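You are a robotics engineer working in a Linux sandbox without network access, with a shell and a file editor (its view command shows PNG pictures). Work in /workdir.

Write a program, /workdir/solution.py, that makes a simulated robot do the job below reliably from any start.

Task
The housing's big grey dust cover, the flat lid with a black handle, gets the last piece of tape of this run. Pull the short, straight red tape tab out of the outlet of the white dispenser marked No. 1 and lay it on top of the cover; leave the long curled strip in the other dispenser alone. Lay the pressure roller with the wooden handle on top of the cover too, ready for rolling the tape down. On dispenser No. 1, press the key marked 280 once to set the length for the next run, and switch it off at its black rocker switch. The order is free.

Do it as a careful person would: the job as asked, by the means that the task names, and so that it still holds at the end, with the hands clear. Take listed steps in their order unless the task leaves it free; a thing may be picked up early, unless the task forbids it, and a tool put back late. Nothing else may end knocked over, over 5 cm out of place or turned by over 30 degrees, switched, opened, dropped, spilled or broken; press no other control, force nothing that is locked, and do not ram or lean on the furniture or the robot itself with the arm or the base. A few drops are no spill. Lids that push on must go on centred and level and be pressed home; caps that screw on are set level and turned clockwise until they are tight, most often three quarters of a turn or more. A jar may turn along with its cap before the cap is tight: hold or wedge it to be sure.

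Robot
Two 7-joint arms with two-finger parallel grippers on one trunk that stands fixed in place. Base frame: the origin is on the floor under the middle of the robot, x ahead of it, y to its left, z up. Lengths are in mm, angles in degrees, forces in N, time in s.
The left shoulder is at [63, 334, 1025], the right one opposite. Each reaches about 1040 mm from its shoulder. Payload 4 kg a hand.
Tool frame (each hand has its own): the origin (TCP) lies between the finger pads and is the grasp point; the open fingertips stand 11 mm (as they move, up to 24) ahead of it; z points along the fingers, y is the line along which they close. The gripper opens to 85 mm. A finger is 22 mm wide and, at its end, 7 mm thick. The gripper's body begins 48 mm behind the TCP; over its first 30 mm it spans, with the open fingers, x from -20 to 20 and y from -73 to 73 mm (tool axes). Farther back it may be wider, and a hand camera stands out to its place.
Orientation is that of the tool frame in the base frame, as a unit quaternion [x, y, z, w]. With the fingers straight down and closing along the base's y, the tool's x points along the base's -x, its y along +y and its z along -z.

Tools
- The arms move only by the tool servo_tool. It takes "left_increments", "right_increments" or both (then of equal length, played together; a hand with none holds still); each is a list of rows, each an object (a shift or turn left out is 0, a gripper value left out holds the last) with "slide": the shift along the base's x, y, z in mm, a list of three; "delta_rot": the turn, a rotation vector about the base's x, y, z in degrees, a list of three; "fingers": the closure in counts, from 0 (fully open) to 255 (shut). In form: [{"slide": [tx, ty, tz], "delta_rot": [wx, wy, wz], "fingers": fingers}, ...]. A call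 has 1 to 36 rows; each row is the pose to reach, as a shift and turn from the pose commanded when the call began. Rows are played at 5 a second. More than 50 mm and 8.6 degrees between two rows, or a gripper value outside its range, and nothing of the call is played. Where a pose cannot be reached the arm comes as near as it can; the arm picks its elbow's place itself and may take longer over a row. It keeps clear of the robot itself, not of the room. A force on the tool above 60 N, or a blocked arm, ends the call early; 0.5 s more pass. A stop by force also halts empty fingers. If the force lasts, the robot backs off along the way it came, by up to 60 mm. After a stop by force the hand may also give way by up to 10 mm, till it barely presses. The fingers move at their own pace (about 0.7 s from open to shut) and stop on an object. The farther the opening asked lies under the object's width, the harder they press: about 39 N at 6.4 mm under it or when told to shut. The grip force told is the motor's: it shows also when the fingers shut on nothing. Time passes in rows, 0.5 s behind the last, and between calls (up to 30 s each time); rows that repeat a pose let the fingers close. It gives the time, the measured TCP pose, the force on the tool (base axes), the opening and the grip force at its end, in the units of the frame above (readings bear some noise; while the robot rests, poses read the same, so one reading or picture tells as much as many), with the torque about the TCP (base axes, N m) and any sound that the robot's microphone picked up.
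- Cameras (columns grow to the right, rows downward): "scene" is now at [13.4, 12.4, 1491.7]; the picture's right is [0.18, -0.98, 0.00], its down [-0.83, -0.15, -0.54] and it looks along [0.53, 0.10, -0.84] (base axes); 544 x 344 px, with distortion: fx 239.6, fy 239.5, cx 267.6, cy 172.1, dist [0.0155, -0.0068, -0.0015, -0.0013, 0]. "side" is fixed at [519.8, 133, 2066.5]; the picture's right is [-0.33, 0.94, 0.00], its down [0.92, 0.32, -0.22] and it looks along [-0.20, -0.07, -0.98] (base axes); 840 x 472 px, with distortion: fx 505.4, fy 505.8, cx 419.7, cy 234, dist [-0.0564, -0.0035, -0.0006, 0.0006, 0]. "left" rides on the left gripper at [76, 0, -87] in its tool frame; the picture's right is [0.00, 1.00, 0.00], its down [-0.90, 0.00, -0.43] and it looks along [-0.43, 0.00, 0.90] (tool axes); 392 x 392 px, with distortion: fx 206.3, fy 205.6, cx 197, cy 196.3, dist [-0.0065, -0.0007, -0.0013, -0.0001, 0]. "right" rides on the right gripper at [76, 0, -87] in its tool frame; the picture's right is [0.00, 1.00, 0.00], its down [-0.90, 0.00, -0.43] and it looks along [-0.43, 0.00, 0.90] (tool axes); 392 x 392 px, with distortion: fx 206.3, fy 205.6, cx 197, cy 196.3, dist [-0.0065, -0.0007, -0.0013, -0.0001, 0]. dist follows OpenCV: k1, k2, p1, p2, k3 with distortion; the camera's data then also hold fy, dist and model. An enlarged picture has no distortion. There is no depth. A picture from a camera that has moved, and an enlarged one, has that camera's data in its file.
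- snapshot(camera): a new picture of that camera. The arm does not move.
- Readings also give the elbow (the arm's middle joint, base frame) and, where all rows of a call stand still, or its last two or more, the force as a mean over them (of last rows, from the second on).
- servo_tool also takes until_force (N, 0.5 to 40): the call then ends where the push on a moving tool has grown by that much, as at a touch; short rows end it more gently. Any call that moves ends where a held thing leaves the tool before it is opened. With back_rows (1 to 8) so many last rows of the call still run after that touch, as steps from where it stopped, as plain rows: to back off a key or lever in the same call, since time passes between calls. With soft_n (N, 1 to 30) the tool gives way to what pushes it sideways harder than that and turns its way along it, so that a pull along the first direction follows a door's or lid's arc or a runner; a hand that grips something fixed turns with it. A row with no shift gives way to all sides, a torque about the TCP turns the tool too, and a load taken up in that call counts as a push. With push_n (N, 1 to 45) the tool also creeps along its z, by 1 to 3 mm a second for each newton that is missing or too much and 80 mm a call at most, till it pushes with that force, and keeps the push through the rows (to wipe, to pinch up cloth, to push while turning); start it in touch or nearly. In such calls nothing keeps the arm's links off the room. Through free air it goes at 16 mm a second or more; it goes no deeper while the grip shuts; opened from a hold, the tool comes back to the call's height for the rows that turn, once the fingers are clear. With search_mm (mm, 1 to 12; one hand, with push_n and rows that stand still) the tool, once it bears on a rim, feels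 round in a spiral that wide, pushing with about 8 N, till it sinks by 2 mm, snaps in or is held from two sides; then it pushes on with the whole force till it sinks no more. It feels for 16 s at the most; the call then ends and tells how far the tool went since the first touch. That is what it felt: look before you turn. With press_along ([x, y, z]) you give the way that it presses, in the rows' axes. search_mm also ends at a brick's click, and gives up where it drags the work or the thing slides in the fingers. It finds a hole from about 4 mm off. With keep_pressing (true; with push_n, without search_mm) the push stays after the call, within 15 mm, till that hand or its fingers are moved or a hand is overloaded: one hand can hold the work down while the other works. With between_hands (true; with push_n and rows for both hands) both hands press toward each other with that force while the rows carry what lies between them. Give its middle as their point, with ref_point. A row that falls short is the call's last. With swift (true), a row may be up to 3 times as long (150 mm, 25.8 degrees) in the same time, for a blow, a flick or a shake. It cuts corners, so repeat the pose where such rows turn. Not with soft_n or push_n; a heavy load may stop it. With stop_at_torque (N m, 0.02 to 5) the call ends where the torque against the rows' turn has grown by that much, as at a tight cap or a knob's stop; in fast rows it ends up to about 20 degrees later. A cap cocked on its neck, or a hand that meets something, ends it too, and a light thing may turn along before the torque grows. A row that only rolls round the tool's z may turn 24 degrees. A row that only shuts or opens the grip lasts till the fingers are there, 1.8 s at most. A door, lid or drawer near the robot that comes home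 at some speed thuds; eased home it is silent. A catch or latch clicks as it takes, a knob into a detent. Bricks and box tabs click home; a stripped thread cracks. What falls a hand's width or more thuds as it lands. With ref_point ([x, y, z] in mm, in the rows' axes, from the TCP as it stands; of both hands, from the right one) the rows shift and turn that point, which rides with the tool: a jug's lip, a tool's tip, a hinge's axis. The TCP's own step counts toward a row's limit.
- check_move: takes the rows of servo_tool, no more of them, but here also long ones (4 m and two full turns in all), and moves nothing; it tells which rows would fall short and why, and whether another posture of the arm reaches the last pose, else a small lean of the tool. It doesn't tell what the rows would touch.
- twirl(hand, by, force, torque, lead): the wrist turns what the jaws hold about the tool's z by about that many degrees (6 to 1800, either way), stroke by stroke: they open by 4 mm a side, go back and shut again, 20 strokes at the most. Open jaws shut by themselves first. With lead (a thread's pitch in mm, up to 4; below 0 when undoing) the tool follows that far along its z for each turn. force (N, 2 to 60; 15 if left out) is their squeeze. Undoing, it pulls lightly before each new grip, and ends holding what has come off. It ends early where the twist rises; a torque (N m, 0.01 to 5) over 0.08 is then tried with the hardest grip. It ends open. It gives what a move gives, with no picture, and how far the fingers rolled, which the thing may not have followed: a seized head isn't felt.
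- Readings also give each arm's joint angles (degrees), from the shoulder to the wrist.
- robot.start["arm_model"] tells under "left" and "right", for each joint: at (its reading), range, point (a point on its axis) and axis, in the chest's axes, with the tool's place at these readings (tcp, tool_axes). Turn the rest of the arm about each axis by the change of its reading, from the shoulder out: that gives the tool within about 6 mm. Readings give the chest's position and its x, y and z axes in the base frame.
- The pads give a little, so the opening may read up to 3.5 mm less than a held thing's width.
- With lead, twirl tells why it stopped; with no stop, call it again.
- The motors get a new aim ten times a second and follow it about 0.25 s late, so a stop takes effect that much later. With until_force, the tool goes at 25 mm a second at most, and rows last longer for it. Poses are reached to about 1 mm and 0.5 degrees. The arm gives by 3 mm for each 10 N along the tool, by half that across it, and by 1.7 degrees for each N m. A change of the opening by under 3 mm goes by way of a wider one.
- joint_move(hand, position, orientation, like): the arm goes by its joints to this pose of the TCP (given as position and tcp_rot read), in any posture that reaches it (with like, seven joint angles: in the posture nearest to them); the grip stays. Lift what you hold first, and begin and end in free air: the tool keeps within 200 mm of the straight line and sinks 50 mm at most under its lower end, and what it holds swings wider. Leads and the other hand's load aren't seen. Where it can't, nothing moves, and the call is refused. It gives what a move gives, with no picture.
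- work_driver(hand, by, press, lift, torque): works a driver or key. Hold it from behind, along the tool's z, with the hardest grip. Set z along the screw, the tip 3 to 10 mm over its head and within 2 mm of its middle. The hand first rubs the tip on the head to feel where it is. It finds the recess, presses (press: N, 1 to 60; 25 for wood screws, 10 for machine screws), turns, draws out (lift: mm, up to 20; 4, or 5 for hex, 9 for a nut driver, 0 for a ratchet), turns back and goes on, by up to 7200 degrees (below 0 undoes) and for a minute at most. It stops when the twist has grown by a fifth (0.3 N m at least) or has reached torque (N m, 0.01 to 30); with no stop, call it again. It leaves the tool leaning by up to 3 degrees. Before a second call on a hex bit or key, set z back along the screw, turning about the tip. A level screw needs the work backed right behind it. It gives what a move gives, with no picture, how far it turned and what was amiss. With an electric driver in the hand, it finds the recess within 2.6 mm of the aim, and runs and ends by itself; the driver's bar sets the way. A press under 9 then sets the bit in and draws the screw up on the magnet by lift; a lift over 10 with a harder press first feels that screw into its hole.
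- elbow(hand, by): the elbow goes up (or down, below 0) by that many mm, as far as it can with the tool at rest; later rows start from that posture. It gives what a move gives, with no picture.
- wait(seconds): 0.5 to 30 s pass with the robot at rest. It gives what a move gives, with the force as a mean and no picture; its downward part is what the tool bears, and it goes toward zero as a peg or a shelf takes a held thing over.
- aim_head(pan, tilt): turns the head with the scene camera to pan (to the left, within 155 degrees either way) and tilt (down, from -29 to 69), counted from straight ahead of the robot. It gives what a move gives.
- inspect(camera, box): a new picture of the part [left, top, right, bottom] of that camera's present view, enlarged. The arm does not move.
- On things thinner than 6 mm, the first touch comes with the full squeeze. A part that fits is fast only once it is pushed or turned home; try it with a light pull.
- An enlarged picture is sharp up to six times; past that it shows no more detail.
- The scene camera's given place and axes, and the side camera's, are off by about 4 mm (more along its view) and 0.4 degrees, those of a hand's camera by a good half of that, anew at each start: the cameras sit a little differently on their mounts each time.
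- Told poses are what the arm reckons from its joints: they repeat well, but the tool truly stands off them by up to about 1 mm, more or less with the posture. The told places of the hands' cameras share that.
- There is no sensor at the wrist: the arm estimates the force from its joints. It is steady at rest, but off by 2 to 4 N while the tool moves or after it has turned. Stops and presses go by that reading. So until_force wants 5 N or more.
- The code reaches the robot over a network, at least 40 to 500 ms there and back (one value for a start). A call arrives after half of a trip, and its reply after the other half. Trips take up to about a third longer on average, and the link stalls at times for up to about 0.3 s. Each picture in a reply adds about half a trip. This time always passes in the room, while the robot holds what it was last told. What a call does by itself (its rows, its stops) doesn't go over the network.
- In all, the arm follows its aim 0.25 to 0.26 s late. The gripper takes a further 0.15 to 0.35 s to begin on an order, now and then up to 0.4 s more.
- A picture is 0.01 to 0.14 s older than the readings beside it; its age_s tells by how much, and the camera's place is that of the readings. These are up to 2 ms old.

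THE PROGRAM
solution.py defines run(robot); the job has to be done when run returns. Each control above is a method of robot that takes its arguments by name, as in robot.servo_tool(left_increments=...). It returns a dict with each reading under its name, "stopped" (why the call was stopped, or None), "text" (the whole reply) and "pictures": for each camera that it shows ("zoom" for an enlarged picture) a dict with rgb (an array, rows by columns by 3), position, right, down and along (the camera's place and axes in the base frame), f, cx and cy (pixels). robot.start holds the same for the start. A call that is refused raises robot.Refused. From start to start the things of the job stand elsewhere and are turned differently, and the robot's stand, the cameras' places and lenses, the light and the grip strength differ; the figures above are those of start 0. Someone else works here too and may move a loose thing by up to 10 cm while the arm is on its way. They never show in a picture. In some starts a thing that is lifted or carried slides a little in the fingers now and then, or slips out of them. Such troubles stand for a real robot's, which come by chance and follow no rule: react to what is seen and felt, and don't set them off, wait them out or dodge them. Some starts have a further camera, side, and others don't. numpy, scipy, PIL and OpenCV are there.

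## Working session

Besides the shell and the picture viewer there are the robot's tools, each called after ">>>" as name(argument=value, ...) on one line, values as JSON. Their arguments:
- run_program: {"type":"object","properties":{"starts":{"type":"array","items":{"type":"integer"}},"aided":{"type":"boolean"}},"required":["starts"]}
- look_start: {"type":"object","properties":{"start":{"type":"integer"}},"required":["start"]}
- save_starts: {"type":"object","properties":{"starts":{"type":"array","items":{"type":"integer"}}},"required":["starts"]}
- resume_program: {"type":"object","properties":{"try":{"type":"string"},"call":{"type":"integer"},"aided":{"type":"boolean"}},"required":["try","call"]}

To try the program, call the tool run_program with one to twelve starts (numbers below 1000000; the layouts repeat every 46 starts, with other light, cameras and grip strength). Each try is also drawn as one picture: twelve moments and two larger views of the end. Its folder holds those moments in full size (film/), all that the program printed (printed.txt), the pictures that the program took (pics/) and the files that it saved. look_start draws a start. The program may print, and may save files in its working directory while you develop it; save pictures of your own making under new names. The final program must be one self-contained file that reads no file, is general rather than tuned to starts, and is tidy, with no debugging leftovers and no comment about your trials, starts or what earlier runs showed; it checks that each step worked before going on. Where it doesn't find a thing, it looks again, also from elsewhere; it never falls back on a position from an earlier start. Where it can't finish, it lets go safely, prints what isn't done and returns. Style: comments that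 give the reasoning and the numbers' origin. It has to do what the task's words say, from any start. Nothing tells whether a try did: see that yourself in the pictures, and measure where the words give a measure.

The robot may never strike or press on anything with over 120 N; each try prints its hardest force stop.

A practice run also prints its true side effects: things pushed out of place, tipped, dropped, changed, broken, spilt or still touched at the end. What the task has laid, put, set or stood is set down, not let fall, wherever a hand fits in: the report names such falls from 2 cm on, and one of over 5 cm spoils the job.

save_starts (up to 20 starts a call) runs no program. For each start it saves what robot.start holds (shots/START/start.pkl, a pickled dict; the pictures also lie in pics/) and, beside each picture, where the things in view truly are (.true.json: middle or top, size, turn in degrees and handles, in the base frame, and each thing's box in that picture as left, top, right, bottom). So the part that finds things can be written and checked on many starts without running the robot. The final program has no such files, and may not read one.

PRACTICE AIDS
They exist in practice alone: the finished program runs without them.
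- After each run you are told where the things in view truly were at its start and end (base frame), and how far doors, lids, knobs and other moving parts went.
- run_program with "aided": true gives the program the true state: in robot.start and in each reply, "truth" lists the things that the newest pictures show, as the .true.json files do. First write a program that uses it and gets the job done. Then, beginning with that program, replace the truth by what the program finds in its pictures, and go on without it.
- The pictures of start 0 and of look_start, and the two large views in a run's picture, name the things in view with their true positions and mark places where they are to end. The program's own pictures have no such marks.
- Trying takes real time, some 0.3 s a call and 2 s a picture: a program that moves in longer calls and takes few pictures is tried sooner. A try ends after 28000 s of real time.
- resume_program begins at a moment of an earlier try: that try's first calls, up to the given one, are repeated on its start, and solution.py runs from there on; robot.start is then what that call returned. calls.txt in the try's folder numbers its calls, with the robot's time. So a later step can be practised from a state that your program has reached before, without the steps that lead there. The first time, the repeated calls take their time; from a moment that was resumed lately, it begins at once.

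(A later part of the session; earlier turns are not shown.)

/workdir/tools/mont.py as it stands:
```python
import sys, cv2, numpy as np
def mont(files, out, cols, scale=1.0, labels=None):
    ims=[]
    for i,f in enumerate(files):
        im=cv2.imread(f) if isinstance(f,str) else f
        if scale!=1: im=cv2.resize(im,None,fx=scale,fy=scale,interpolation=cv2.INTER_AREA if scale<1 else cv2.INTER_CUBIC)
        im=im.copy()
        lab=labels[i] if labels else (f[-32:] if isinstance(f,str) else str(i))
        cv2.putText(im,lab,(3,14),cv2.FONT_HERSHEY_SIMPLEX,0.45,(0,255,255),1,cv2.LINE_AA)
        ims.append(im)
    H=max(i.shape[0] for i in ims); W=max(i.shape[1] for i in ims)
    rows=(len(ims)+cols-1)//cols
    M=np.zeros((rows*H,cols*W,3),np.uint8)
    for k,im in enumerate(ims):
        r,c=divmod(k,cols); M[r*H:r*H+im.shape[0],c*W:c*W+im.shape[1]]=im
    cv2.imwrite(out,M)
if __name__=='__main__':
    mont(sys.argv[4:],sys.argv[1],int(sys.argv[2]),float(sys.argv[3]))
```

```bash
cd /workdir; ls -R runs/002_start0; cat runs/002_start0/calls.txt | cut -c1-200; head -c 3500 runs/002_start0/printed.txt
```

```text
runs/002_start0:
calls.txt
film
film.png
pics
printed.txt
solution.py

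runs/002_start0/film:
00_0s.png
01_0s.png
02_5s.png
03_5s.png
04_5s.png
05_5s.png
06_12s.png
07_12s.png
08_12s.png
09_12s.png
10_12s.png
11_12s.png

runs/002_start0/pics:
000_left.json
000_left.png
000_right.json
000_right.png
000_scene.json
000_scene.png
000_side.json
000_side.png
001_zoom.json
001_zoom.png
002_zoom.json
002_zoom.png
003_zoom.json
003_zoom.png
004_zoom.json
004_zoom.png
005_zoom.json
005_zoom.png
007_right.json
007_right.png
008_zoom.json
008_zoom.png
011_zoom.json
011_zoom.png
013_zoom.json
013_zoom.png
1 0.2 s inspect
2 0.7 s inspect
3 1.1 s inspect
4 1.6 s inspect
5 2.0 s inspect
6 4.4 s servo_tool
7 4.7 s snapshot
8 5.2 s inspect
9 7.2 s servo_tool
10 7.5 s inspect
11 9.6 s servo_tool
12 9.9 s inspect
13 11.8 s aim_head
2.66 times; it has an f, cx and cy of its own
{'position': array([  13.4,   12.4, 1491.7]), 'right': array([ 0.1763, -0.9843,  0.    ]), 'down': array([-0.827 , -0.1481, -0.5423]), 'along': array([ 0.5338,  0.0956, -0.8402]), 'f': 637.4, 'cx': -105.7, 'cy': 164.8, 'age_s': 0.107} (346, 544, 3)
clock: 4.4
left_position: [371.8, 56.7, 1190.3]
left_tcp_rot: [0.0, 1.0, -0.001, 0.0]
left_contact_force: [-0.1, 0.1, -0.4]
left_wrist_torque: [0.02, -0.1, 0.13]
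left_finger_gap: 85.3
left_grip_force: 0.0
left_joint angles: [39.3, 15.0, -2.6, 62.5, 0.6, 102.6, 138.3]
left_elbow: [147.0, 265.9, 1431.2]
right_position: [439.8, -299.4, 1029.3]
right_tcp_rot: [-0.001, 1.0, 0.001, -0.003]
right_contact_force: [-0.8, -0.9, -0.6]
right_wrist_torque: [0.03, 0.04, 0.06]
right_finger_gap: 85.3
right_grip_force: 0.0
right_joint angles: [128.9, -24.5, 104.8, 98.2, 24.1, 76.7, 151.3]
right_elbow: [176.8, -452.9, 1410.0]
right joints allow a turn about the tool's z of: [350.0, -60.0]
chest position: [0.2, -0.1, 1024.8]
chest axes: [[1.0, 0.0, 0.0], [0.0, 1.0, -0.0001], [0.0, 0.0001, 1.0]]
head pan, tilt: [10.2, 57.2]
dict_keys(['stopped', 'text', 'clock', 'left_position', 'left_tcp_rot', 'left_contact_force', 'left_wrist_torque', 'left_finger_gap', 'left_grip_force', 'left_joint angles', 'left_elbow', 'right_position', 'right_tcp_rot', 'right_contact_force', 'right_wrist_torque', 'right_finger_gap', 'right_grip_force', 'right_joint angles', 'right_elbow', "right joints allow a turn about the tool's z of", 'chest position', 'chest axes', 'head pan, tilt', 'truth', 'pictures']) dict_keys([])
taken
clock: 7.2
left_position: [371.8, 56.6, 1190.2]
left_tcp_rot: [0.0, 1.0, 0.0, -0.001]
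left_contact_force: [0.2, -0.1, -0.8]
left_wrist_torque: [0.02, 0.06, -0.05]
left_finger_gap: 85.3
left_grip_force: 0.0
left_joint angles: [39.3, 15.0, -2.6, 62.5, 0.6, 102.6, 138.4]
left_elbow: [147.0, 264.8, 1431.0]
right_position: [304.9, -270.1, 1030.1]
right_tcp_rot: [0.0, 1.0, 0.0, 0.0]
right_contact_force: [-2.1, -3.0, 0.6]
right_wrist_torque: [0.41, -0.19, 0.02]
right_finger_gap: 85.3
right_grip_force: 0.1
right_joint angles: [93.5, -20.5, 59.8, 116.8, 18.3, 74.6, 139.7]
right_elbow: [76.9, -472.0, 1421.0]
right joints allow a turn about the tool's z of: [340.0, -100.0]
chest position: [0.2, -0.2, 1024.8]
chest axes: [[1.0, 0.0, 0.0], [0.0, 1.0, 0.0], [0.0, 0.0, 1.0]]
head pan, tilt: [10.2, 57.2]
clock: 9.6
left_position: [371.8, 56.7, 1190.3]
left_tcp_rot: [0.0, 1.0, -0.001, -0.001]
left_contact_force: [0.0, -0.1, -1.0]
left_wrist_torque: [0.06, 0.0, -0.02]
left_finger_gap: 85.3
left_grip_force: 0.1
left_joint angles: [39.3, 15.0, -2.6, 62.5, 0.6, 102.6, 138.4]
left_elbow: [147.0, 264.8, 1431.0]
right_position: [244.6, -270.4, 940.5]
right_tcp_rot: [0.001, 1.0, 0.001, -0.001]
right_contact_force: [-2.1, -2.2, 1.2]
right_wrist_torque: [0.34, -0.26, 0.03]
right_finger_gap: 0.0
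right_grip_force: 31.3
right_joint angles: [91.3, -20.0, 57.1, 136.5, 20.0, 56.4, 132.7]
right_elbow: [71.0, -469.2, 1422.0]
right joints allow a turn about the tool's z of: [340.0, -90.0]
chest position: [0.2, -0.2, 1024.8]
chest axes: [[1.0, 0.0, 0.0], [0.0, 1.0, 0.0], [0.0, 0.0, 1.0]]
head pan, tilt: [10.2, 57.2]
clock: 11.8
left_position: [371.8, 56.7, 1190.3]
left_tcp_rot: [0.0, 1.0, -0.001, -0.001]
left_contact_force: [0.1, -0.1, -1.1]
left_wrist_torque: [0.05, 0.03, -0.04]
left_finger_gap: 85.3
left_grip_force: 0.0
left_joint angles: [39.3, 15.0, -2.6, 62.5, 0.6, 102.6, 138.4]
left_elbow: [147.0, 26
```

View /workdir/runs/002_start0/film.png

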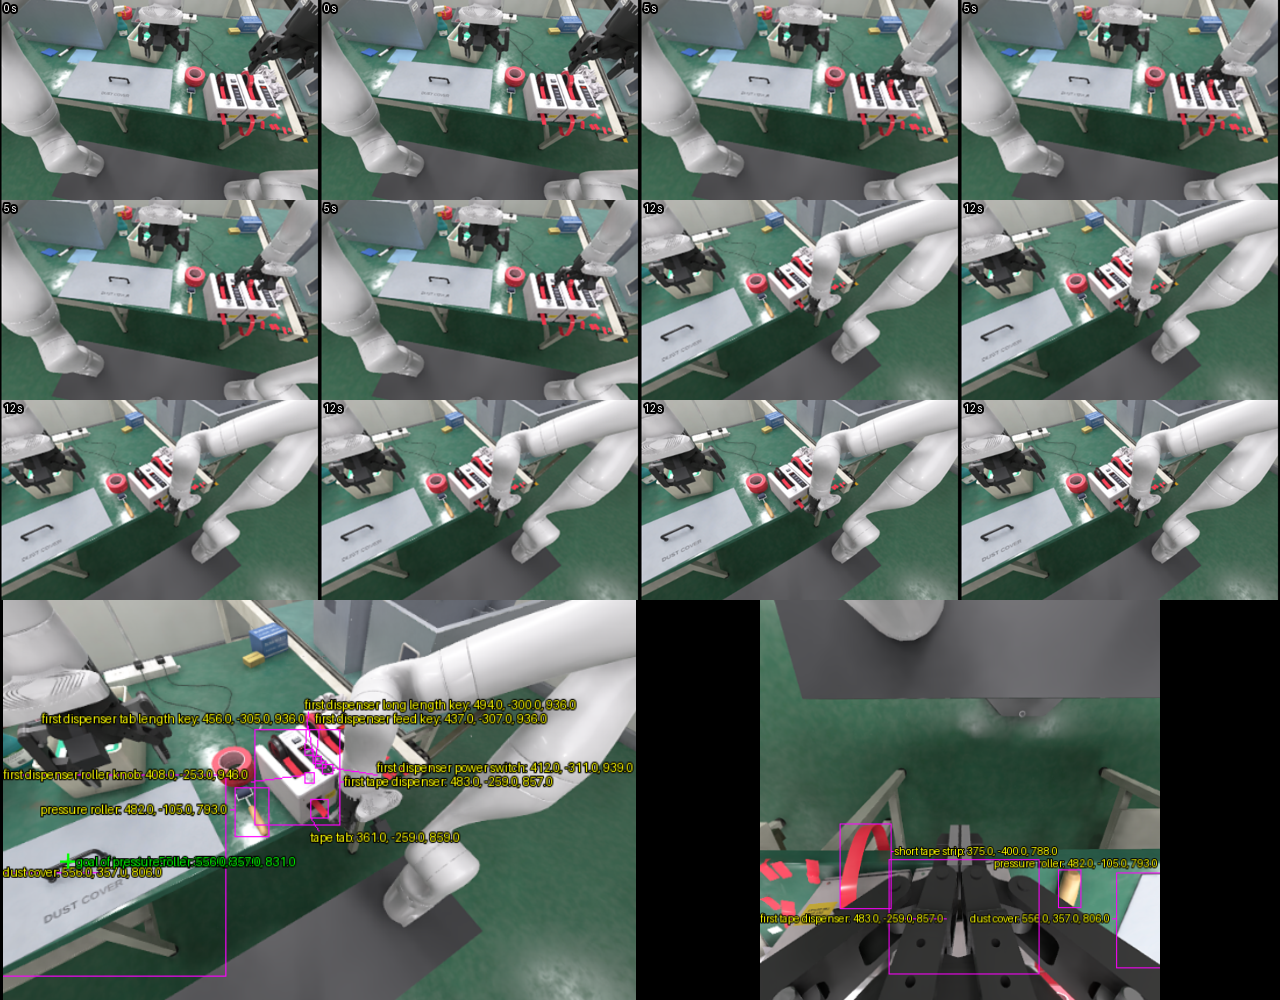

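```bash
cd /workdir; P=runs/002_start0/pics; python3 tools/mont.py tmp/a.png 2 1.4 $P/001_zoom.png $P/002_zoom.png $P/003_zoom.png $P/005_zoom.png;  python3 tools/mont.py tmp/b.png 2 2 $P/007_right.png $P/008_zoom.png $P/011_zoom.png $P/013_zoom.png; cat $P/008_zoom.json
```

```text
{"position": [364.0, -299.9, 1116.4], "right": [0.0003, 1.0, 0.0009], "down": [0.9039, -0.0006, 0.4279], "along": [0.4279, 0.0007, -0.9039], "f": 401.8, "cx": 190.0, "cy": 266.8, "age_s": 0.091}
```

View /workdir/tmp/a.png

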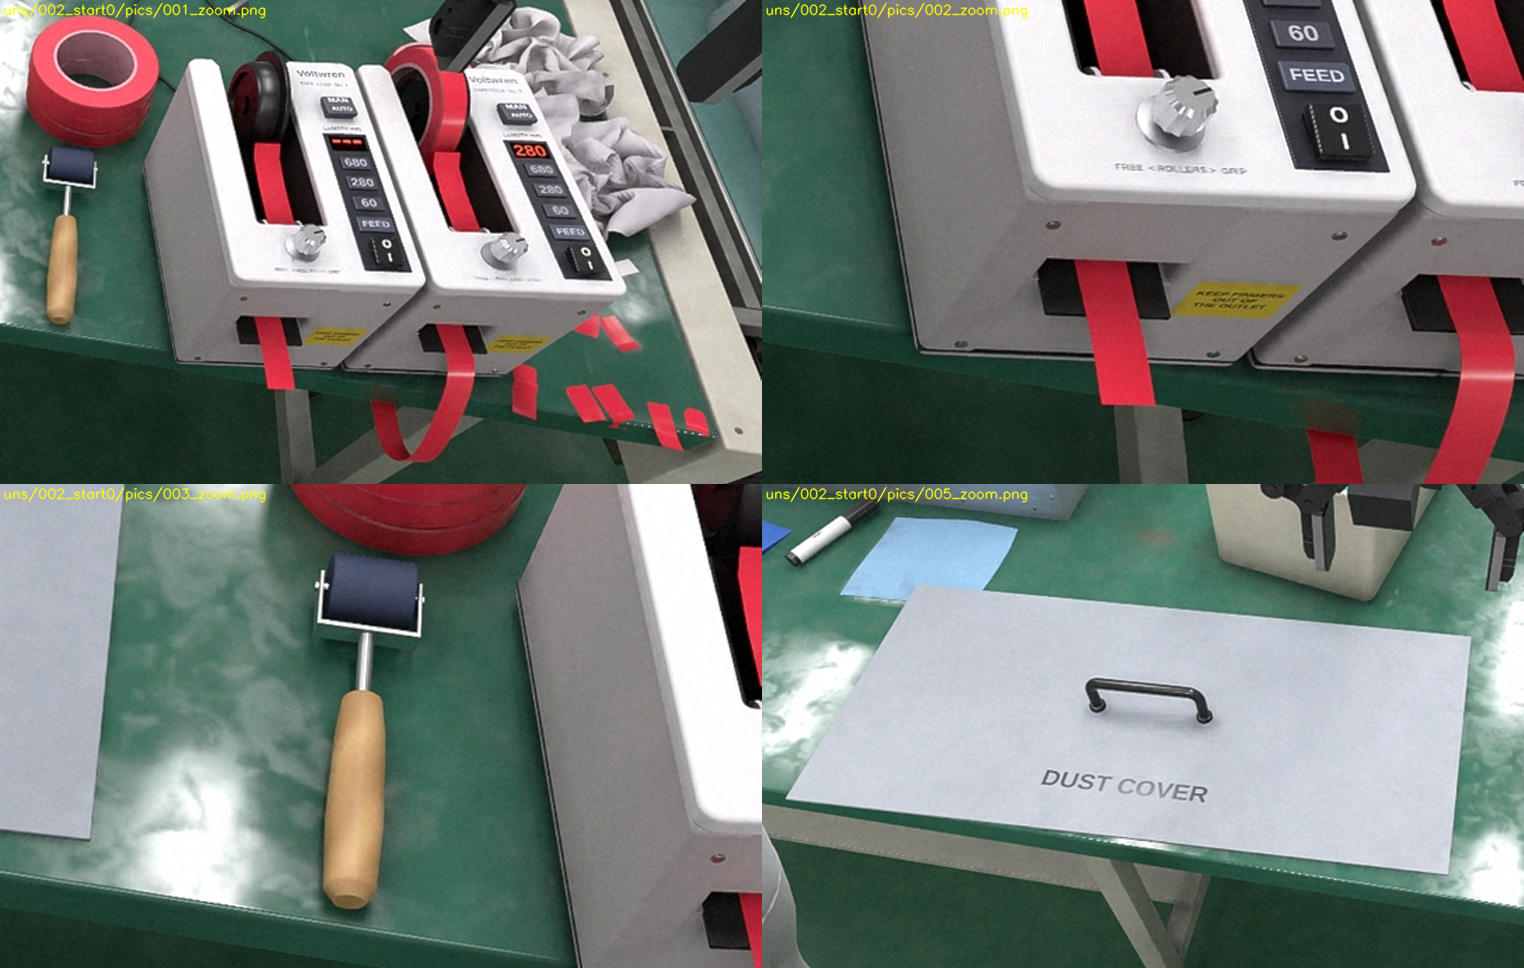

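View /workdir/tmp/b.png

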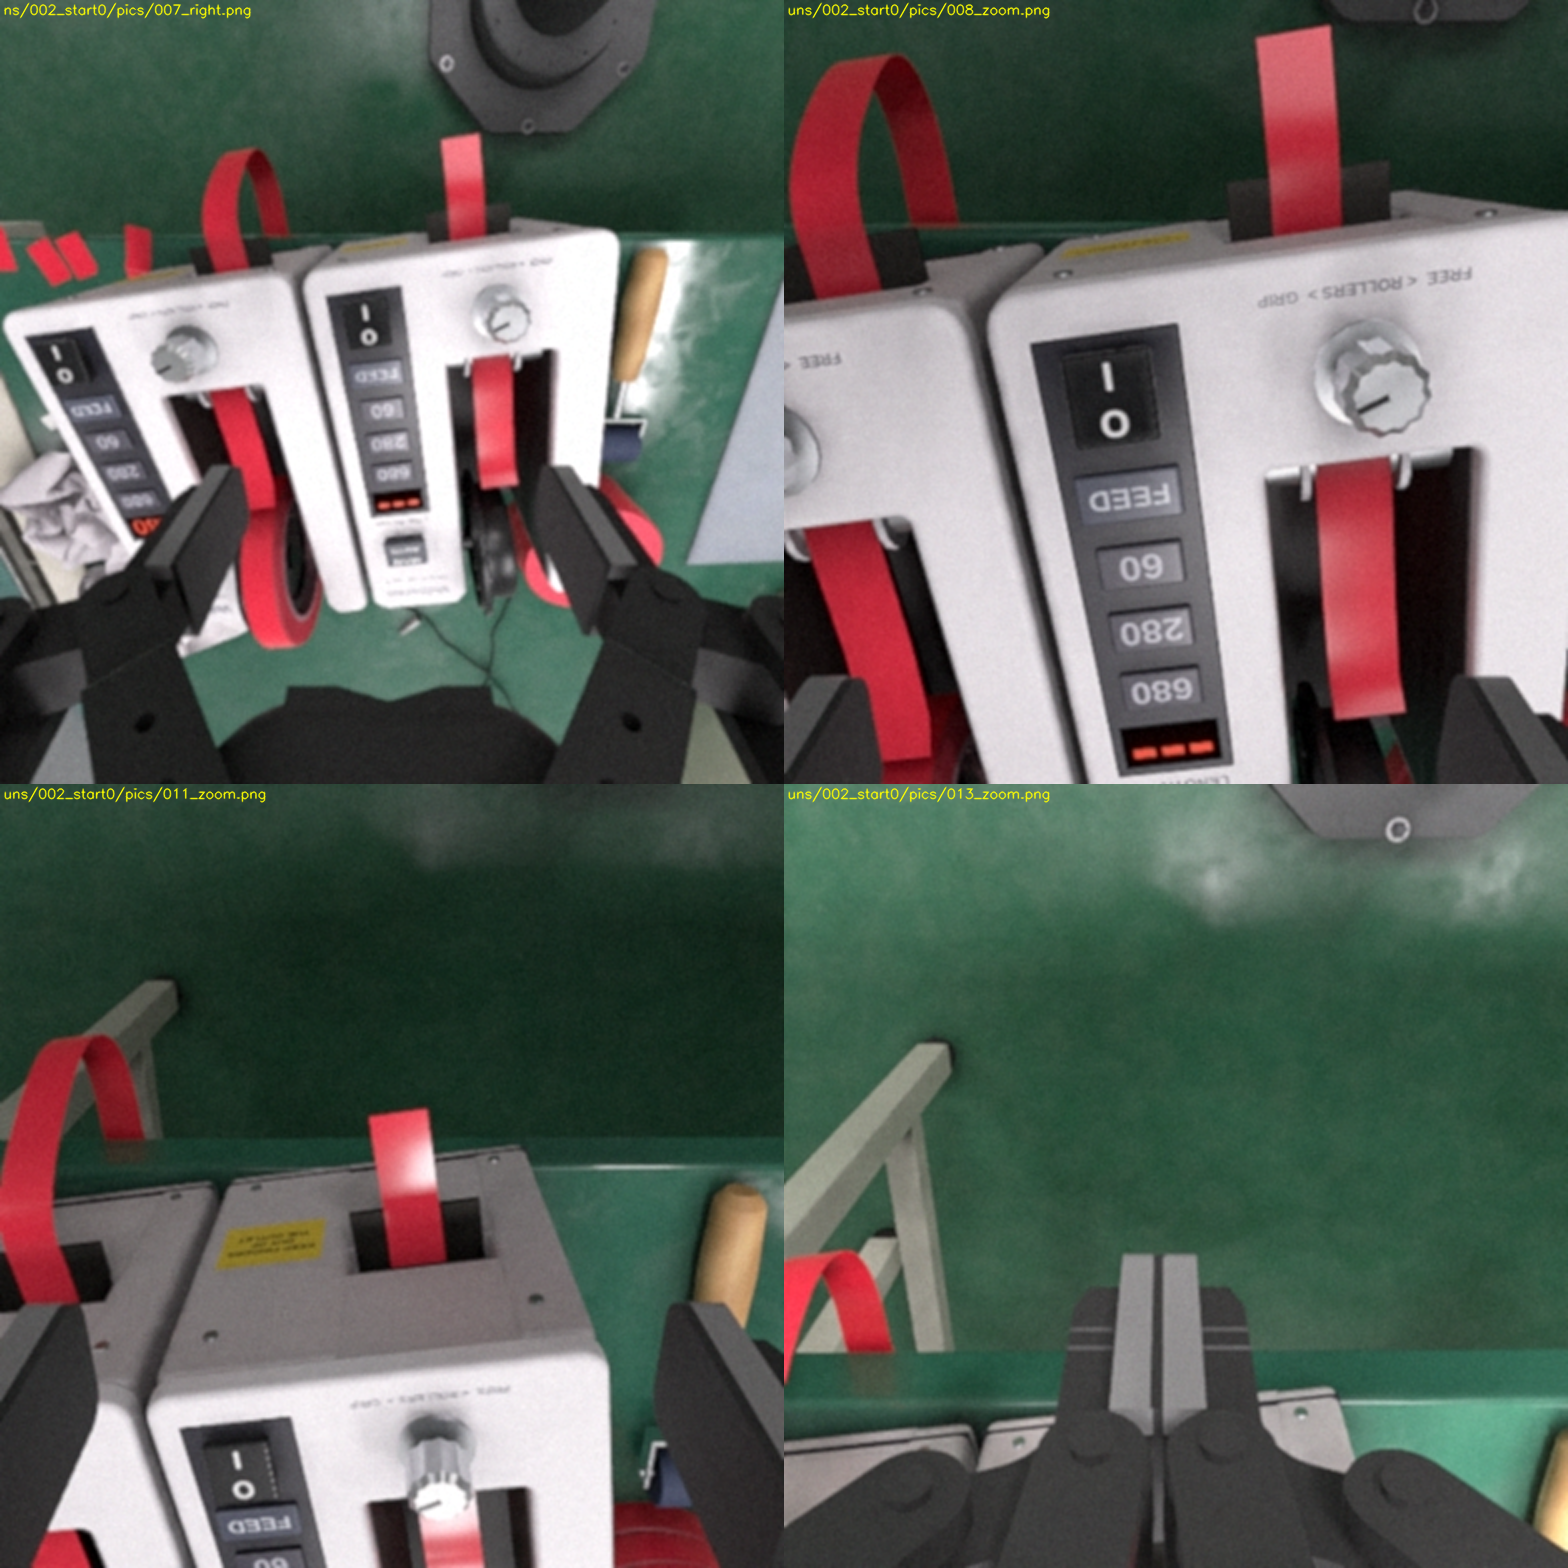

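```bash
cd /workdir; mkdir -p exp; cat > exp/lib.py <<'E'
import numpy as np, json, cv2
from scipy.spatial.transform import Rotation as Rot
def unit(v):
    v=np.asarray(v,float); return v/np.linalg.norm(v)
def frame(z,y):
    z=unit(z); y=np.asarray(y,float); y=unit(y-z*(y@z)); return np.column_stack([np.cross(y,z),y,z])
def counts(gap): return int(np.clip(round(255*(1-gap/85.)),0,255))
class Bot:
    def __init__(s,robot): s.r=robot; s.last=robot.start; s.T={}; s.note(robot.start)
    def note(s,r):
        if 'left_position' in r: s.last=r
        t=r.get('truth')
        if t:
            if isinstance(t,dict): t=t.get('things',t)
            for x in t: s.T[x['name']]=x
        return r
    def pose(s,h): return np.array(s.last[h+'_position']),Rot.from_quat(s.last[h+'_tcp_rot']).as_matrix()
    def rows(s,h,p=None,R=None,step=40,turn=8,fingers=None,hold=0):
        p0,R0=s.pose(h)
        d=np.zeros(3) if p is None else np.asarray(p,float)-p0
        w=np.zeros(3) if R is None else Rot.from_matrix(R@R0.T).as_rotvec(degrees=True)
        n=max(1,int(np.ceil(max(np.linalg.norm(d)/step,np.linalg.norm(w)/turn))))
        rows=[{'slide':(d*k/n).tolist(),'delta_rot':(w*k/n).tolist()} for k in range(1,n+1)]
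        rows+=[dict(rows[-1]) for _ in range(hold)]
        if fingers is not None: rows[0]['fingers']=fingers
        return rows
    def move(s,h,p=None,R=None,step=40,turn=8,fingers=None,hold=0,**kw):
        while True:
            rows=s.rows(h,p,R,step,turn,fingers,hold)
            r=s.note(s.r.servo_tool(**{h+'_increments':rows[:36]},**kw))
            if r['stopped']: print('  stopped:',r['stopped'])
            if len(rows)<=36 or r['stopped']: return r
    def show(s,h,tag=''):
        L=s.last; print(tag,'t',L['clock'],h,L[h+'_position'],L[h+'_tcp_rot'],'F',L[h+'_contact_force'],'gap',L[h+'_finger_gap'],'gf',L[h+'_grip_force'],'q',L[h+'_joint angles'])
    def snap(s,c): return s.note(s.r.snapshot(camera=c))['pictures'][c]
    def zoom_at(s,c,cam,P,half):
        d=np.asarray(P)-cam['position']; z=d@cam['along']; u=cam['cx']+cam['f']*(d@cam['right'])/z; v=cam['cy']+cam['f']*(d@cam['down'])/z
        H,W=cam['rgb'].shape[:2]; hw=cam['f']*half/z*W/H; hh=cam['f']*half/z
        hw=min(hw,W/2-1); hh=min(hh,H/2-1)
        u=np.clip(u,hw,W-hw); v=np.clip(v,hh,H-hh)
        return s.note(s.r.inspect(camera=c,box=[int(u-hw),int(v-hh),int(u+hw),int(v+hh)]))['pictures']['zoom']
    def tab(s,tag=''):
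        t=s.T.get('tape tab'); print(tag,'TAB',t['centre'],t['own_corners'],t['lies_open'])
E
cat > exp/e1.py <<'E'
def run(robot):
    b=Bot(robot)
    print(type(robot.start['truth']))
    c=np.array(b.T['tape tab']['own_corners']); tip=(c[0]+c[1])/2; root=(c[2]+c[3])/2
    ax=b.T['first dispenser power switch']['axis']; v=-unit(ax); u=np.cross(v,[0,0,1])
    print(u,v)
    g=tip+u*14
    # observer
    b.move('left',[300,-80,900],frame([0.1,-1,-0.3],[1,0,0]) if False else frame([0,-1,-0.45],[1,0,0]))
    b.show('left')
    R=frame([0,0,-1],v)
    b.move('right',g+[0,0,70],R,fingers=counts(40)); b.show('right')
    b.snap('right'); L=b.snap('left')
    b.move('right',g+[0,0,18],R,step=15); b.show('right')
    b.zoom_at('left',L,g,50)
    for gap in (24,20,17,14):
        b.move('right',fingers=counts(gap),hold=3); b.show('right',gap)
        b.zoom_at('left',L,g,50); b.snap('right'); b.tab()
    for k in range(3):
        b.move('right',b.pose('right')[0]-u*12,step=4); b.show('right')
        b.zoom_at('left',L,g,50); b.snap('right'); b.tab()
    print(b.T.get('first tape dispenser'))
E
cat exp/lib.py exp/e1.py > solution.py
```

```text
(no output)
```

>>> run_program(starts=[0], aided=true)

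```text
start 0: the program ran to its end; ended at 40 s after 27 calls; force stops 0; side effects: none; picture: runs/003_start0/film.png
truly, at the start (base frame, mm): tape tab middle [361.0, -259.0, 859.0], its own corners [[330.0, -253.0, 856.0], [333.0, -273.0, 856.0], [392.0, -265.0, 860.0], [389.0, -245.0, 860.0]], 100% lying open; dust cover middle [556.0, 357.0, 806.0], turned -87.0 degrees; pressure roller middle [482.0, -105.0, 793.0], turned 0.0 degrees; first dispenser short length key middle [475.0, -302.0, 936.0], slid to -0.0 (shut 0.0, open 2.0); first dispenser power switch middle [412.0, -311.0, 939.0], turned to 7.0 degrees (shut -7.0, open 7.0); first dispenser roller knob middle [408.0, -253.0, 946.0], turned to 70.0 degrees (shut -70.0, open 70.0); first dispenser feed key middle [437.0, -307.0, 936.0], slid to -0.0 (shut 0.0, open 2.0); first dispenser tab length key middle [456.0, -305.0, 936.0], slid to -0.0 (shut 0.0, open 2.0); second dispenser roller knob middle [426.0, -393.0, 946.0], turned to 70.0 degrees (shut -70.0, open 70.0); first dispenser long length key middle [494.0, -300.0, 936.0], slid to -0.0 (shut 0.0, open 2.0); first dispenser mode switch middle [548.0, -293.0, 939.0], turned to -7.0 degrees (shut -7.0, open 7.0); second dispenser power switch middle [430.0, -451.0, 939.0], turned to 7.0 degrees (shut -7.0, open 7.0); second dispenser feed key middle [455.0, -447.0, 936.0], slid to -0.0 (shut 0.0, open 2.0); second dispenser tab length key middle [474.0, -445.0, 936.0], slid to -0.0 (shut 0.0, open 2.0); second dispenser short length key middle [493.0, -442.0, 936.0], slid to -0.0 (shut 0.0, open 2.0); first dispenser reel hub middle [565.0, -238.0, 910.0], turned to 0.0 degrees (shut 0.0, open 360.0)
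truly, at the end (base frame, mm): tape tab middle [362.0, -258.0, 859.0], its own corners [[332.0, -249.0, 855.0], [333.0, -269.0, 855.0], [392.0, -265.0, 860.0], [389.0, -245.0, 860.0]], 100% lying open; dust cover middle [556.0, 357.0, 806.0], turned -87.0 degrees; pressure roller middle [482.0, -105.0, 793.0], turned 0.0 degrees; first dispenser short length key middle [475.0, -302.0, 936.0], slid to -0.0 (shut 0.0, open 2.0); first dispenser power switch middle [412.0, -311.0, 939.0], turned to 7.0 degrees (shut -7.0, open 7.0); first dispenser roller knob middle [408.0, -253.0, 946.0], turned to 70.0 degrees (shut -70.0, open 70.0); first dispenser feed key middle [437.0, -307.0, 936.0], slid to -0.0 (shut 0.0, open 2.0); first dispenser tab length key middle [456.0, -305.0, 936.0], slid to -0.0 (shut 0.0, open 2.0); short tape strip middle [375.0, -400.0, 788.0], its own corners [[455.0, -379.0, 746.0], [457.0, -399.0, 746.0], [410.0, -405.0, 860.0], [407.0, -385.0, 860.0]], 56% lying open; first tape dispenser middle [483.0, -259.0, 857.0], turned -82.0 degrees; second dispenser roller knob middle [426.0, -393.0, 946.0], turned to 70.0 degrees (shut -70.0, open 70.0); first dispenser long length key middle [494.0, -300.0, 936.0], slid to -0.0 (shut 0.0, open 2.0); second dispenser power switch middle [430.0, -451.0, 939.0], turned to 7.0 degrees (shut -7.0, open 7.0); second tape dispenser middle [501.0, -399.0, 857.0], turned -82.0 degrees; second dispenser feed key middle [455.0, -447.0, 936.0], slid to -0.0 (shut 0.0, open 2.0); first dispenser mode switch middle [548.0, -293.0, 939.0], turned to -7.0 degrees (shut -7.0, open 7.0)
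truly, parts that move: first dispenser short length key slides from 0 (shut) to 2 (open) mm: -0 at the start, -0 to -0 on the way, -0 at the end; first dispenser power switch turns from -7 (shut) to 7 (open) degrees: 7 at the start, 7 to 7 on the way, 7 at the end; first dispenser roller knob turns from -70 (shut) to 70 (open) degrees: 70 at the start, 70 to 70 on the way, 70 at the end; first dispenser feed key slides from 0 (shut) to 2 (open) mm: -0 at the start, -0 to -0 on the way, -0 at the end; first dispenser tab length key slides from 0 (shut) to 2 (open) mm: -0 at the start, -0 to -0 on the way, -0 at the end; second dispenser roller knob turns from -70 (shut) to 70 (open) degrees: 70 at the start, 70 to 70 on the way, 70 at the end; first dispenser long length key slides from 0 (shut) to 2 (open) mm: -0 at the start, -0 to -0 on the way, -0 at the end; first dispenser mode switch turns from -7 (shut) to 7 (open) degrees: -7 at the start, -7 to -7 on the way, -7 at the end
 q [-18.6, 87.5, -84.8, 138.3, 145.7, 34.2, 118.7]
 t 9.3 right [345.6, -260.6, 926.0] [-0.064, 0.998, -0.002, -0.003] F [-1.2, -1.6, 2.1] gap 39.7 gf 0.1 q [129.9, -19.8, 104.2, 124.5, 24.2, 53.4, 147.3]
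 t 11.8 right [345.0, -261.9, 874.8] [-0.068, 0.998, -0.001, 0.001] F [-0.7, -2.6, -0.6] gap 39.7 gf 0.0 q [140.2, -25.0, 115.1, 130.1, 33.8, 43.8, 139.2]
24 t 14.3 right [345.1, -262.2, 874.4] [-0.067, 0.998, 0.001, 0.002] F [-0.4, -2.8, -1.5] gap 23.5 gf 0.0 q [139.8, -25.2, 114.9, 130.2, 33.9, 43.6, 139.3]
 TAB [361.0, -259.0, 859.0] [[330.0, -253.0, 856.0], [333.0, -273.0, 856.0], [392.0, -265.0, 860.0], [389.0, -245.0, 860.0]] 1.0
20 t 16.8 right [345.1, -262.1, 874.4] [-0.067, 0.998, 0.001, 0.002] F [-0.3, -2.0, -1.2] gap 19.7 gf 0.3 q [139.8, -25.2, 114.9, 130.2, 33.9, 43.6, 139.3]
 TAB [362.0, -259.0, 859.0] [[332.0, -255.0, 856.0], [334.0, -273.0, 856.0], [392.0, -265.0, 860.0], [389.0, -245.0, 860.0]] 1.0
17 t 24.2 right [345.1, -262.0, 874.4] [-0.067, 0.998, 0.001, 0.002] F [-1.0, -1.5, -1.1] gap 15.7 gf 0.5 q [139.8, -25.2, 114.9, 130.2, 33.9, 43.6, 139.3]
 TAB [362.0, -259.0, 860.0] [[333.0, -256.0, 857.0], [334.0, -271.0, 859.0], [392.0, -265.0, 860.0], [389.0, -245.0, 860.0]] 1.0
14 t 31.5 right [345.1, -262.0, 874.4] [-0.067, 0.998, 0.002, 0.002] F [-0.7, -1.1, -0.5] gap 12.7 gf 0.0 q [139.8, -25.2, 114.9, 130.2, 33.9, 43.6, 139.3]
 TAB [363.0, -259.0, 861.0] [[334.0, -258.0, 858.0], [335.0, -269.0, 860.0], [392.0, -265.0, 860.0], [389.0, -245.0, 860.0]] 0.98
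 t 33.8 right [333.7, -263.6, 874.4] [-0.067, 0.998, 0.001, 0.003] F [0.5, -1.0, -0.8] gap 12.7 gf 0.2 q [138.1, -24.0, 113.4, 132.1, 33.3, 42.6, 139.3]
 TAB [362.0, -259.0, 860.0] [[333.0, -259.0, 852.0], [334.0, -269.0, 867.0], [392.0, -265.0, 860.0], [389.0, -245.0, 860.0]] 1.0
 t 36.2 right [321.6, -265.2, 874.3] [-0.067, 0.998, 0.001, 0.002] F [1.0, -1.6, -0.2] gap 12.7 gf 0.0 q [136.1, -22.7, 111.6, 134.0, 32.6, 41.7, 139.4]
 TAB [362.0, -258.0, 859.0] [[332.0, -249.0, 855.0], [333.0, -269.0, 855.0], [392.0, -265.0, 860.0], [389.0, -245.0, 860.0]] 1.0
 t 38.5 right [308.8, -267.1, 874.3] [-0.067, 0.998, 0.001, 0.002] F [-0.1, -1.2, 0.3] gap 13.5 gf 0.1 q [134.4, -20.8, 110.5, 136.0, 30.8, 40.4, 140.7]
 TAB [362.0, -258.0, 859.0] [[332.0, -249.0, 855.0], [333.0, -269.0, 855.0], [392.0, -265.0, 860.0], [389.0, -245.0, 860.0]] 1.0
{'name': 'first tape dispenser', 'centre': [483.0, -259.0, 857.0], 'size': [137.0, 229.0, 154.0], 'yaw': -82.0, 'tilt': 0, 'foot_top_z': [780.0, 934.0]}
```

```bash
cd /workdir; head -4 runs/003_start0/printed.txt; P=runs/003_start0/pics; python3 tools/mont.py tmp/a.png 5 0.8 $(ls $P/*.png | grep -v /000_)
```

```text
<class 'list'>
[ 0.99148835  0.13019544 -0.        ] [-0.13019544  0.99148835 -0.        ]
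 t 6.8 left [300.1, -80.2, 899.9] [0.594, 0.594, -0.384, 0.384] F [1.8, 2.9, 0.1] gap 85.3 gf 0.1 q [-18.6, 87.5, -84.8, 138.3, 145.7, 34.2, 118.7]
 t 9.3 right [345.6, -260.6, 926.0] [-0.064, 0.998, -0.002, -0.003] F [-1.2, -1.6, 2.1] gap 39.7 gf 0.1 q [129.9, -19.8, 104.2, 124.5, 24.2, 53.4, 147.3]
```

View /workdir/tmp/a.png

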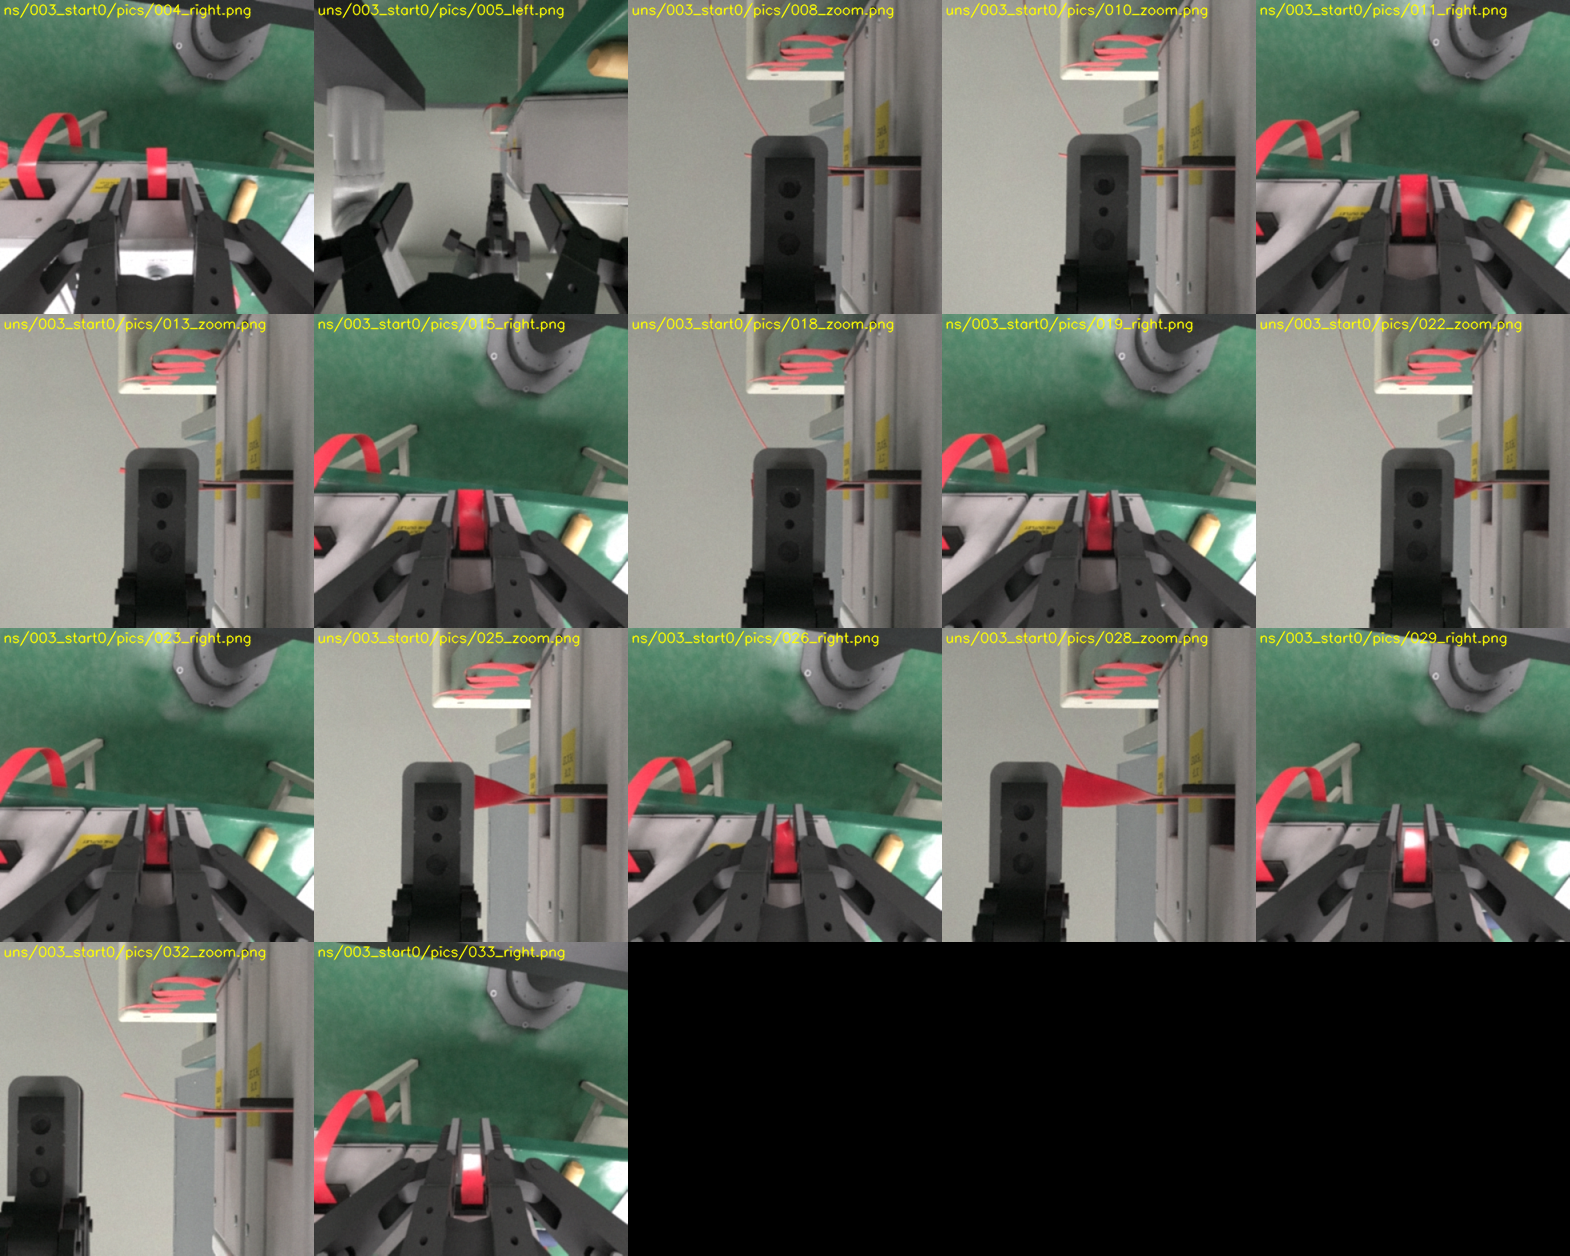

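```bash
cd /workdir; cat > exp/e2.py <<'E'
def run(robot):
    b=Bot(robot)
    c=np.array(b.T['tape tab']['own_corners']); tip=(c[0]+c[1])/2; root=(c[2]+c[3])/2
    ax=b.T['first dispenser power switch']['axis']; v=-unit(ax); u=np.cross(v,[0,0,1])
    b.move('right',[400,-380,1080],frame([0,0,-1],[0,1,0]))
    for a in (30,40,50,60,70):
        z=np.cos(np.radians(a))*u-np.sin(np.radians(a))*v
        R=frame(z,[0,0,-1]); p=tip+u*6-z*18
        p0,R0=b.pose('left')
        r=robot.check_move(left_increments=b.rows('left',p,R,step=60,turn=10)); print(a,r['text'][:600])
    a=60
    z=np.cos(np.radians(a))*u-np.sin(np.radians(a))*v
    R=frame(z,[0,0,-1]); p=tip+u*6-z*16+[0,0,1]
    b.move('left',[280,-100,1000],R,fingers=counts(35)); b.show('left')
    b.move('left',p-z*60,R); b.show('left')
    b.snap('left'); S=b.snap('scene'); b.snap('side'); C=b.snap('right')
    b.move('left',p,R,step=15); b.show('left')
    b.snap('left'); b.zoom_at('right',C,tip,50); b.tab()
    b.move('left',fingers=255); b.show('left')
    b.snap('left'); b.zoom_at('right',C,tip,50); b.tab()
    for k in range(3):
        b.move('left',b.pose('left')[0]-u*12,step=3); b.show('left')
        b.snap('left'); b.zoom_at('right',C,tip,50); b.tab()
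    b.move('left',b.pose('left')[0]-u*15+[0,0,0],step=5)
    b.move('left',b.pose('left')[0]+[0,150,60]); b.show('left'); b.snap('left'); b.tab()
    b.snap('scene'); b.snap('side')
E
cat exp/lib.py exp/e2.py > solution.py
```

```text
(no output)
```

>>> run_program(starts=[0], aided=true)

```text
start 0: the program ran to its end; ended at 30 s after 32 calls; force stops 0; side effects: none; picture: runs/004_start0/film.png
truly, at the start (base frame, mm): tape tab middle [361.0, -259.0, 859.0], its own corners [[330.0, -253.0, 856.0], [333.0, -273.0, 856.0], [392.0, -265.0, 860.0], [389.0, -245.0, 860.0]], 100% lying open; dust cover middle [556.0, 357.0, 806.0], turned -87.0 degrees; pressure roller middle [482.0, -105.0, 793.0], turned 0.0 degrees; first dispenser short length key middle [475.0, -302.0, 936.0], slid to -0.0 (shut 0.0, open 2.0); first dispenser power switch middle [412.0, -311.0, 939.0], turned to 7.0 degrees (shut -7.0, open 7.0); first dispenser roller knob middle [408.0, -253.0, 946.0], turned to 70.0 degrees (shut -70.0, open 70.0); first dispenser feed key middle [437.0, -307.0, 936.0], slid to -0.0 (shut 0.0, open 2.0); first dispenser tab length key middle [456.0, -305.0, 936.0], slid to -0.0 (shut 0.0, open 2.0); second dispenser roller knob middle [426.0, -393.0, 946.0], turned to 70.0 degrees (shut -70.0, open 70.0); first dispenser long length key middle [494.0, -300.0, 936.0], slid to -0.0 (shut 0.0, open 2.0); first dispenser mode switch middle [548.0, -293.0, 939.0], turned to -7.0 degrees (shut -7.0, open 7.0); second dispenser power switch middle [430.0, -451.0, 939.0], turned to 7.0 degrees (shut -7.0, open 7.0); second dispenser feed key middle [455.0, -447.0, 936.0], slid to -0.0 (shut 0.0, open 2.0); second dispenser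 tab length key middle [474.0, -445.0, 936.0], slid to -0.0 (shut 0.0, open 2.0); second dispenser short length key middle [493.0, -442.0, 936.0], slid to -0.0 (shut 0.0, open 2.0); first dispenser reel hub middle [565.0, -238.0, 910.0], turned to 0.0 degrees (shut 0.0, open 360.0)
truly, at the end (base frame, mm): tape tab middle [361.0, -259.0, 859.0], its own corners [[330.0, -253.0, 856.0], [333.0, -273.0, 856.0], [392.0, -265.0, 860.0], [389.0, -245.0, 860.0]], 100% lying open; dust cover middle [556.0, 357.0, 806.0], turned -87.0 degrees; pressure roller middle [482.0, -105.0, 793.0], turned 0.0 degrees; first dispenser short length key middle [475.0, -302.0, 936.0], slid to -0.0 (shut 0.0, open 2.0); first dispenser power switch middle [412.0, -311.0, 939.0], turned to 7.0 degrees (shut -7.0, open 7.0); second dispenser roller knob middle [426.0, -393.0, 946.0], turned to 70.0 degrees (shut -70.0, open 70.0); second dispenser power switch middle [430.0, -451.0, 939.0], turned to 7.0 degrees (shut -7.0, open 7.0); first dispenser feed key middle [437.0, -307.0, 936.0], slid to -0.0 (shut 0.0, open 2.0); second dispenser feed key middle [455.0, -447.0, 936.0], slid to -0.0 (shut 0.0, open 2.0); first dispenser tab length key middle [456.0, -305.0, 936.0], slid to -0.0 (shut 0.0, open 2.0); second dispenser tab length key middle [474.0, -445.0, 936.0], slid to -0.0 (shut 0.0, open 2.0); second dispenser short length key middle [493.0, -442.0, 936.0], slid to -0.0 (shut 0.0, open 2.0); first dispenser roller knob middle [408.0, -253.0, 946.0], turned to 70.0 degrees (shut -70.0, open 70.0); first dispenser long length key middle [494.0, -300.0, 936.0], slid to -0.0 (shut 0.0, open 2.0); second dispenser long length key middle [512.0, -440.0, 936.0], slid to -0.0 (shut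 0.0, open 2.0); first dispenser mode switch middle [548.0, -293.0, 939.0], turned to -7.0 degrees (shut -7.0, open 7.0)
truly, parts that move: first dispenser short length key slides from 0 (shut) to 2 (open) mm: -0 at the start, -0 to -0 on the way, -0 at the end; first dispenser power switch turns from -7 (shut) to 7 (open) degrees: 7 at the start, 7 to 7 on the way, 7 at the end; first dispenser roller knob turns from -70 (shut) to 70 (open) degrees: 70 at the start, 70 to 70 on the way, 70 at the end; first dispenser feed key slides from 0 (shut) to 2 (open) mm: -0 at the start, -0 to -0 on the way, -0 at the end; first dispenser tab length key slides from 0 (shut) to 2 (open) mm: -0 at the start, -0 to -0 on the way, -0 at the end; second dispenser roller knob turns from -70 (shut) to 70 (open) degrees: 70 at the start, 70 to 70 on the way, 70 at the end; first dispenser long length key slides from 0 (shut) to 2 (open) mm: -0 at the start, -0 to -0 on the way, -0 at the end; first dispenser mode switch turns from -7 (shut) to 7 (open) degrees: -7 at the start, -7 to -7 on the way, -7 at the end
30 every row is in reach
40 every row is in reach
50 every row is in reach
60 every row is in reach
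70 every row is in reach
 t 10.4 left [305.5, -57.5, 1053.1] [-0.173, 0.822, -0.514, 0.171] F [1.8, -0.1, 0.1] gap 35.1 gf 0.0 q [-12.0, 41.8, -102.4, 144.8, 129.1, 58.5, -17.1]
 t 12.1 left [305.9, -59.5, 1050.6] [-0.175, 0.822, -0.514, 0.173] F [1.5, -0.4, -0.7] gap 35.1 gf 0.0 q [-15.0, 28.7, -92.4, 144.9, 141.6, 46.2, -33.4]
 t 15.0 left [306.6, -65.0, 1046.4] [-0.176, 0.819, -0.518, 0.174] F [1.1, 0.4, -1.0] gap 35.1 gf 0.1 q [-11.0, 28.1, -88.0, 145.1, 144.2, 47.6, -36.6]
 TAB [361.0, -259.0, 859.0] [[330.0, -253.0, 856.0], [333.0, -273.0, 856.0], [392.0, -265.0, 860.0], [389.0, -245.0, 860.0]] 1.0
 t 17.6 left [306.7, -64.9, 1046.6] [-0.176, 0.819, -0.517, 0.174] F [1.5, 0.1, -1.2] gap 0.0 gf 30.1 q [-11.1, 28.0, -88.1, 145.1, 144.2, 47.5, -36.6]
 TAB [361.0, -259.0, 859.0] [[330.0, -253.0, 856.0], [333.0, -273.0, 856.0], [392.0, -265.0, 860.0], [389.0, -245.0, 860.0]] 1.0
 t 20.2 left [295.5, -68.4, 1048.1] [-0.175, 0.822, -0.514, 0.174] F [2.7, -0.5, -1.8] gap 0.0 gf 29.8 q [-9.5, 26.0, -88.6, 144.9, 141.6, 47.3, -37.1]
 TAB [361.0, -259.0, 859.0] [[330.0, -253.0, 856.0], [333.0, -273.0, 856.0], [392.0, -265.0, 860.0], [389.0, -245.0, 860.0]] 1.0
 t 22.2 left [295.6, -68.4, 1048.0] [-0.175, 0.821, -0.514, 0.174] F [2.5, -0.6, -1.8] gap 0.0 gf 30.0 q [-9.6, 26.0, -88.6, 144.9, 141.6, 47.3, -37.1]
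 TAB [361.0, -259.0, 859.0] [[330.0, -253.0, 856.0], [333.0, -273.0, 856.0], [392.0, -265.0, 860.0], [389.0, -245.0, 860.0]] 1.0
 t 24.9 left [284.8, -71.4, 1048.7] [-0.176, 0.821, -0.514, 0.175] F [3.0, -1.1, -0.8] gap 0.0 gf 30.0 q [-7.2, 23.7, -88.0, 145.2, 140.5, 47.6, -39.2]
 TAB [361.0, -259.0, 859.0] [[330.0, -253.0, 856.0], [333.0, -273.0, 856.0], [392.0, -265.0, 860.0], [389.0, -245.0, 860.0]] 1.0
 t 28.2 left [280.6, -63.6, 1055.0] [-0.178, 0.825, -0.509, 0.171] F [1.7, -1.4, 0.3] gap 0.0 gf 30.5 q [-16.6, 16.3, -91.3, 145.0, 145.6, 38.6, -46.6]
 TAB [361.0, -259.0, 859.0] [[330.0, -253.0, 856.0], [333.0, -273.0, 856.0], [392.0, -265.0, 860.0], [389.0, -245.0, 860.0]] 1.0
```

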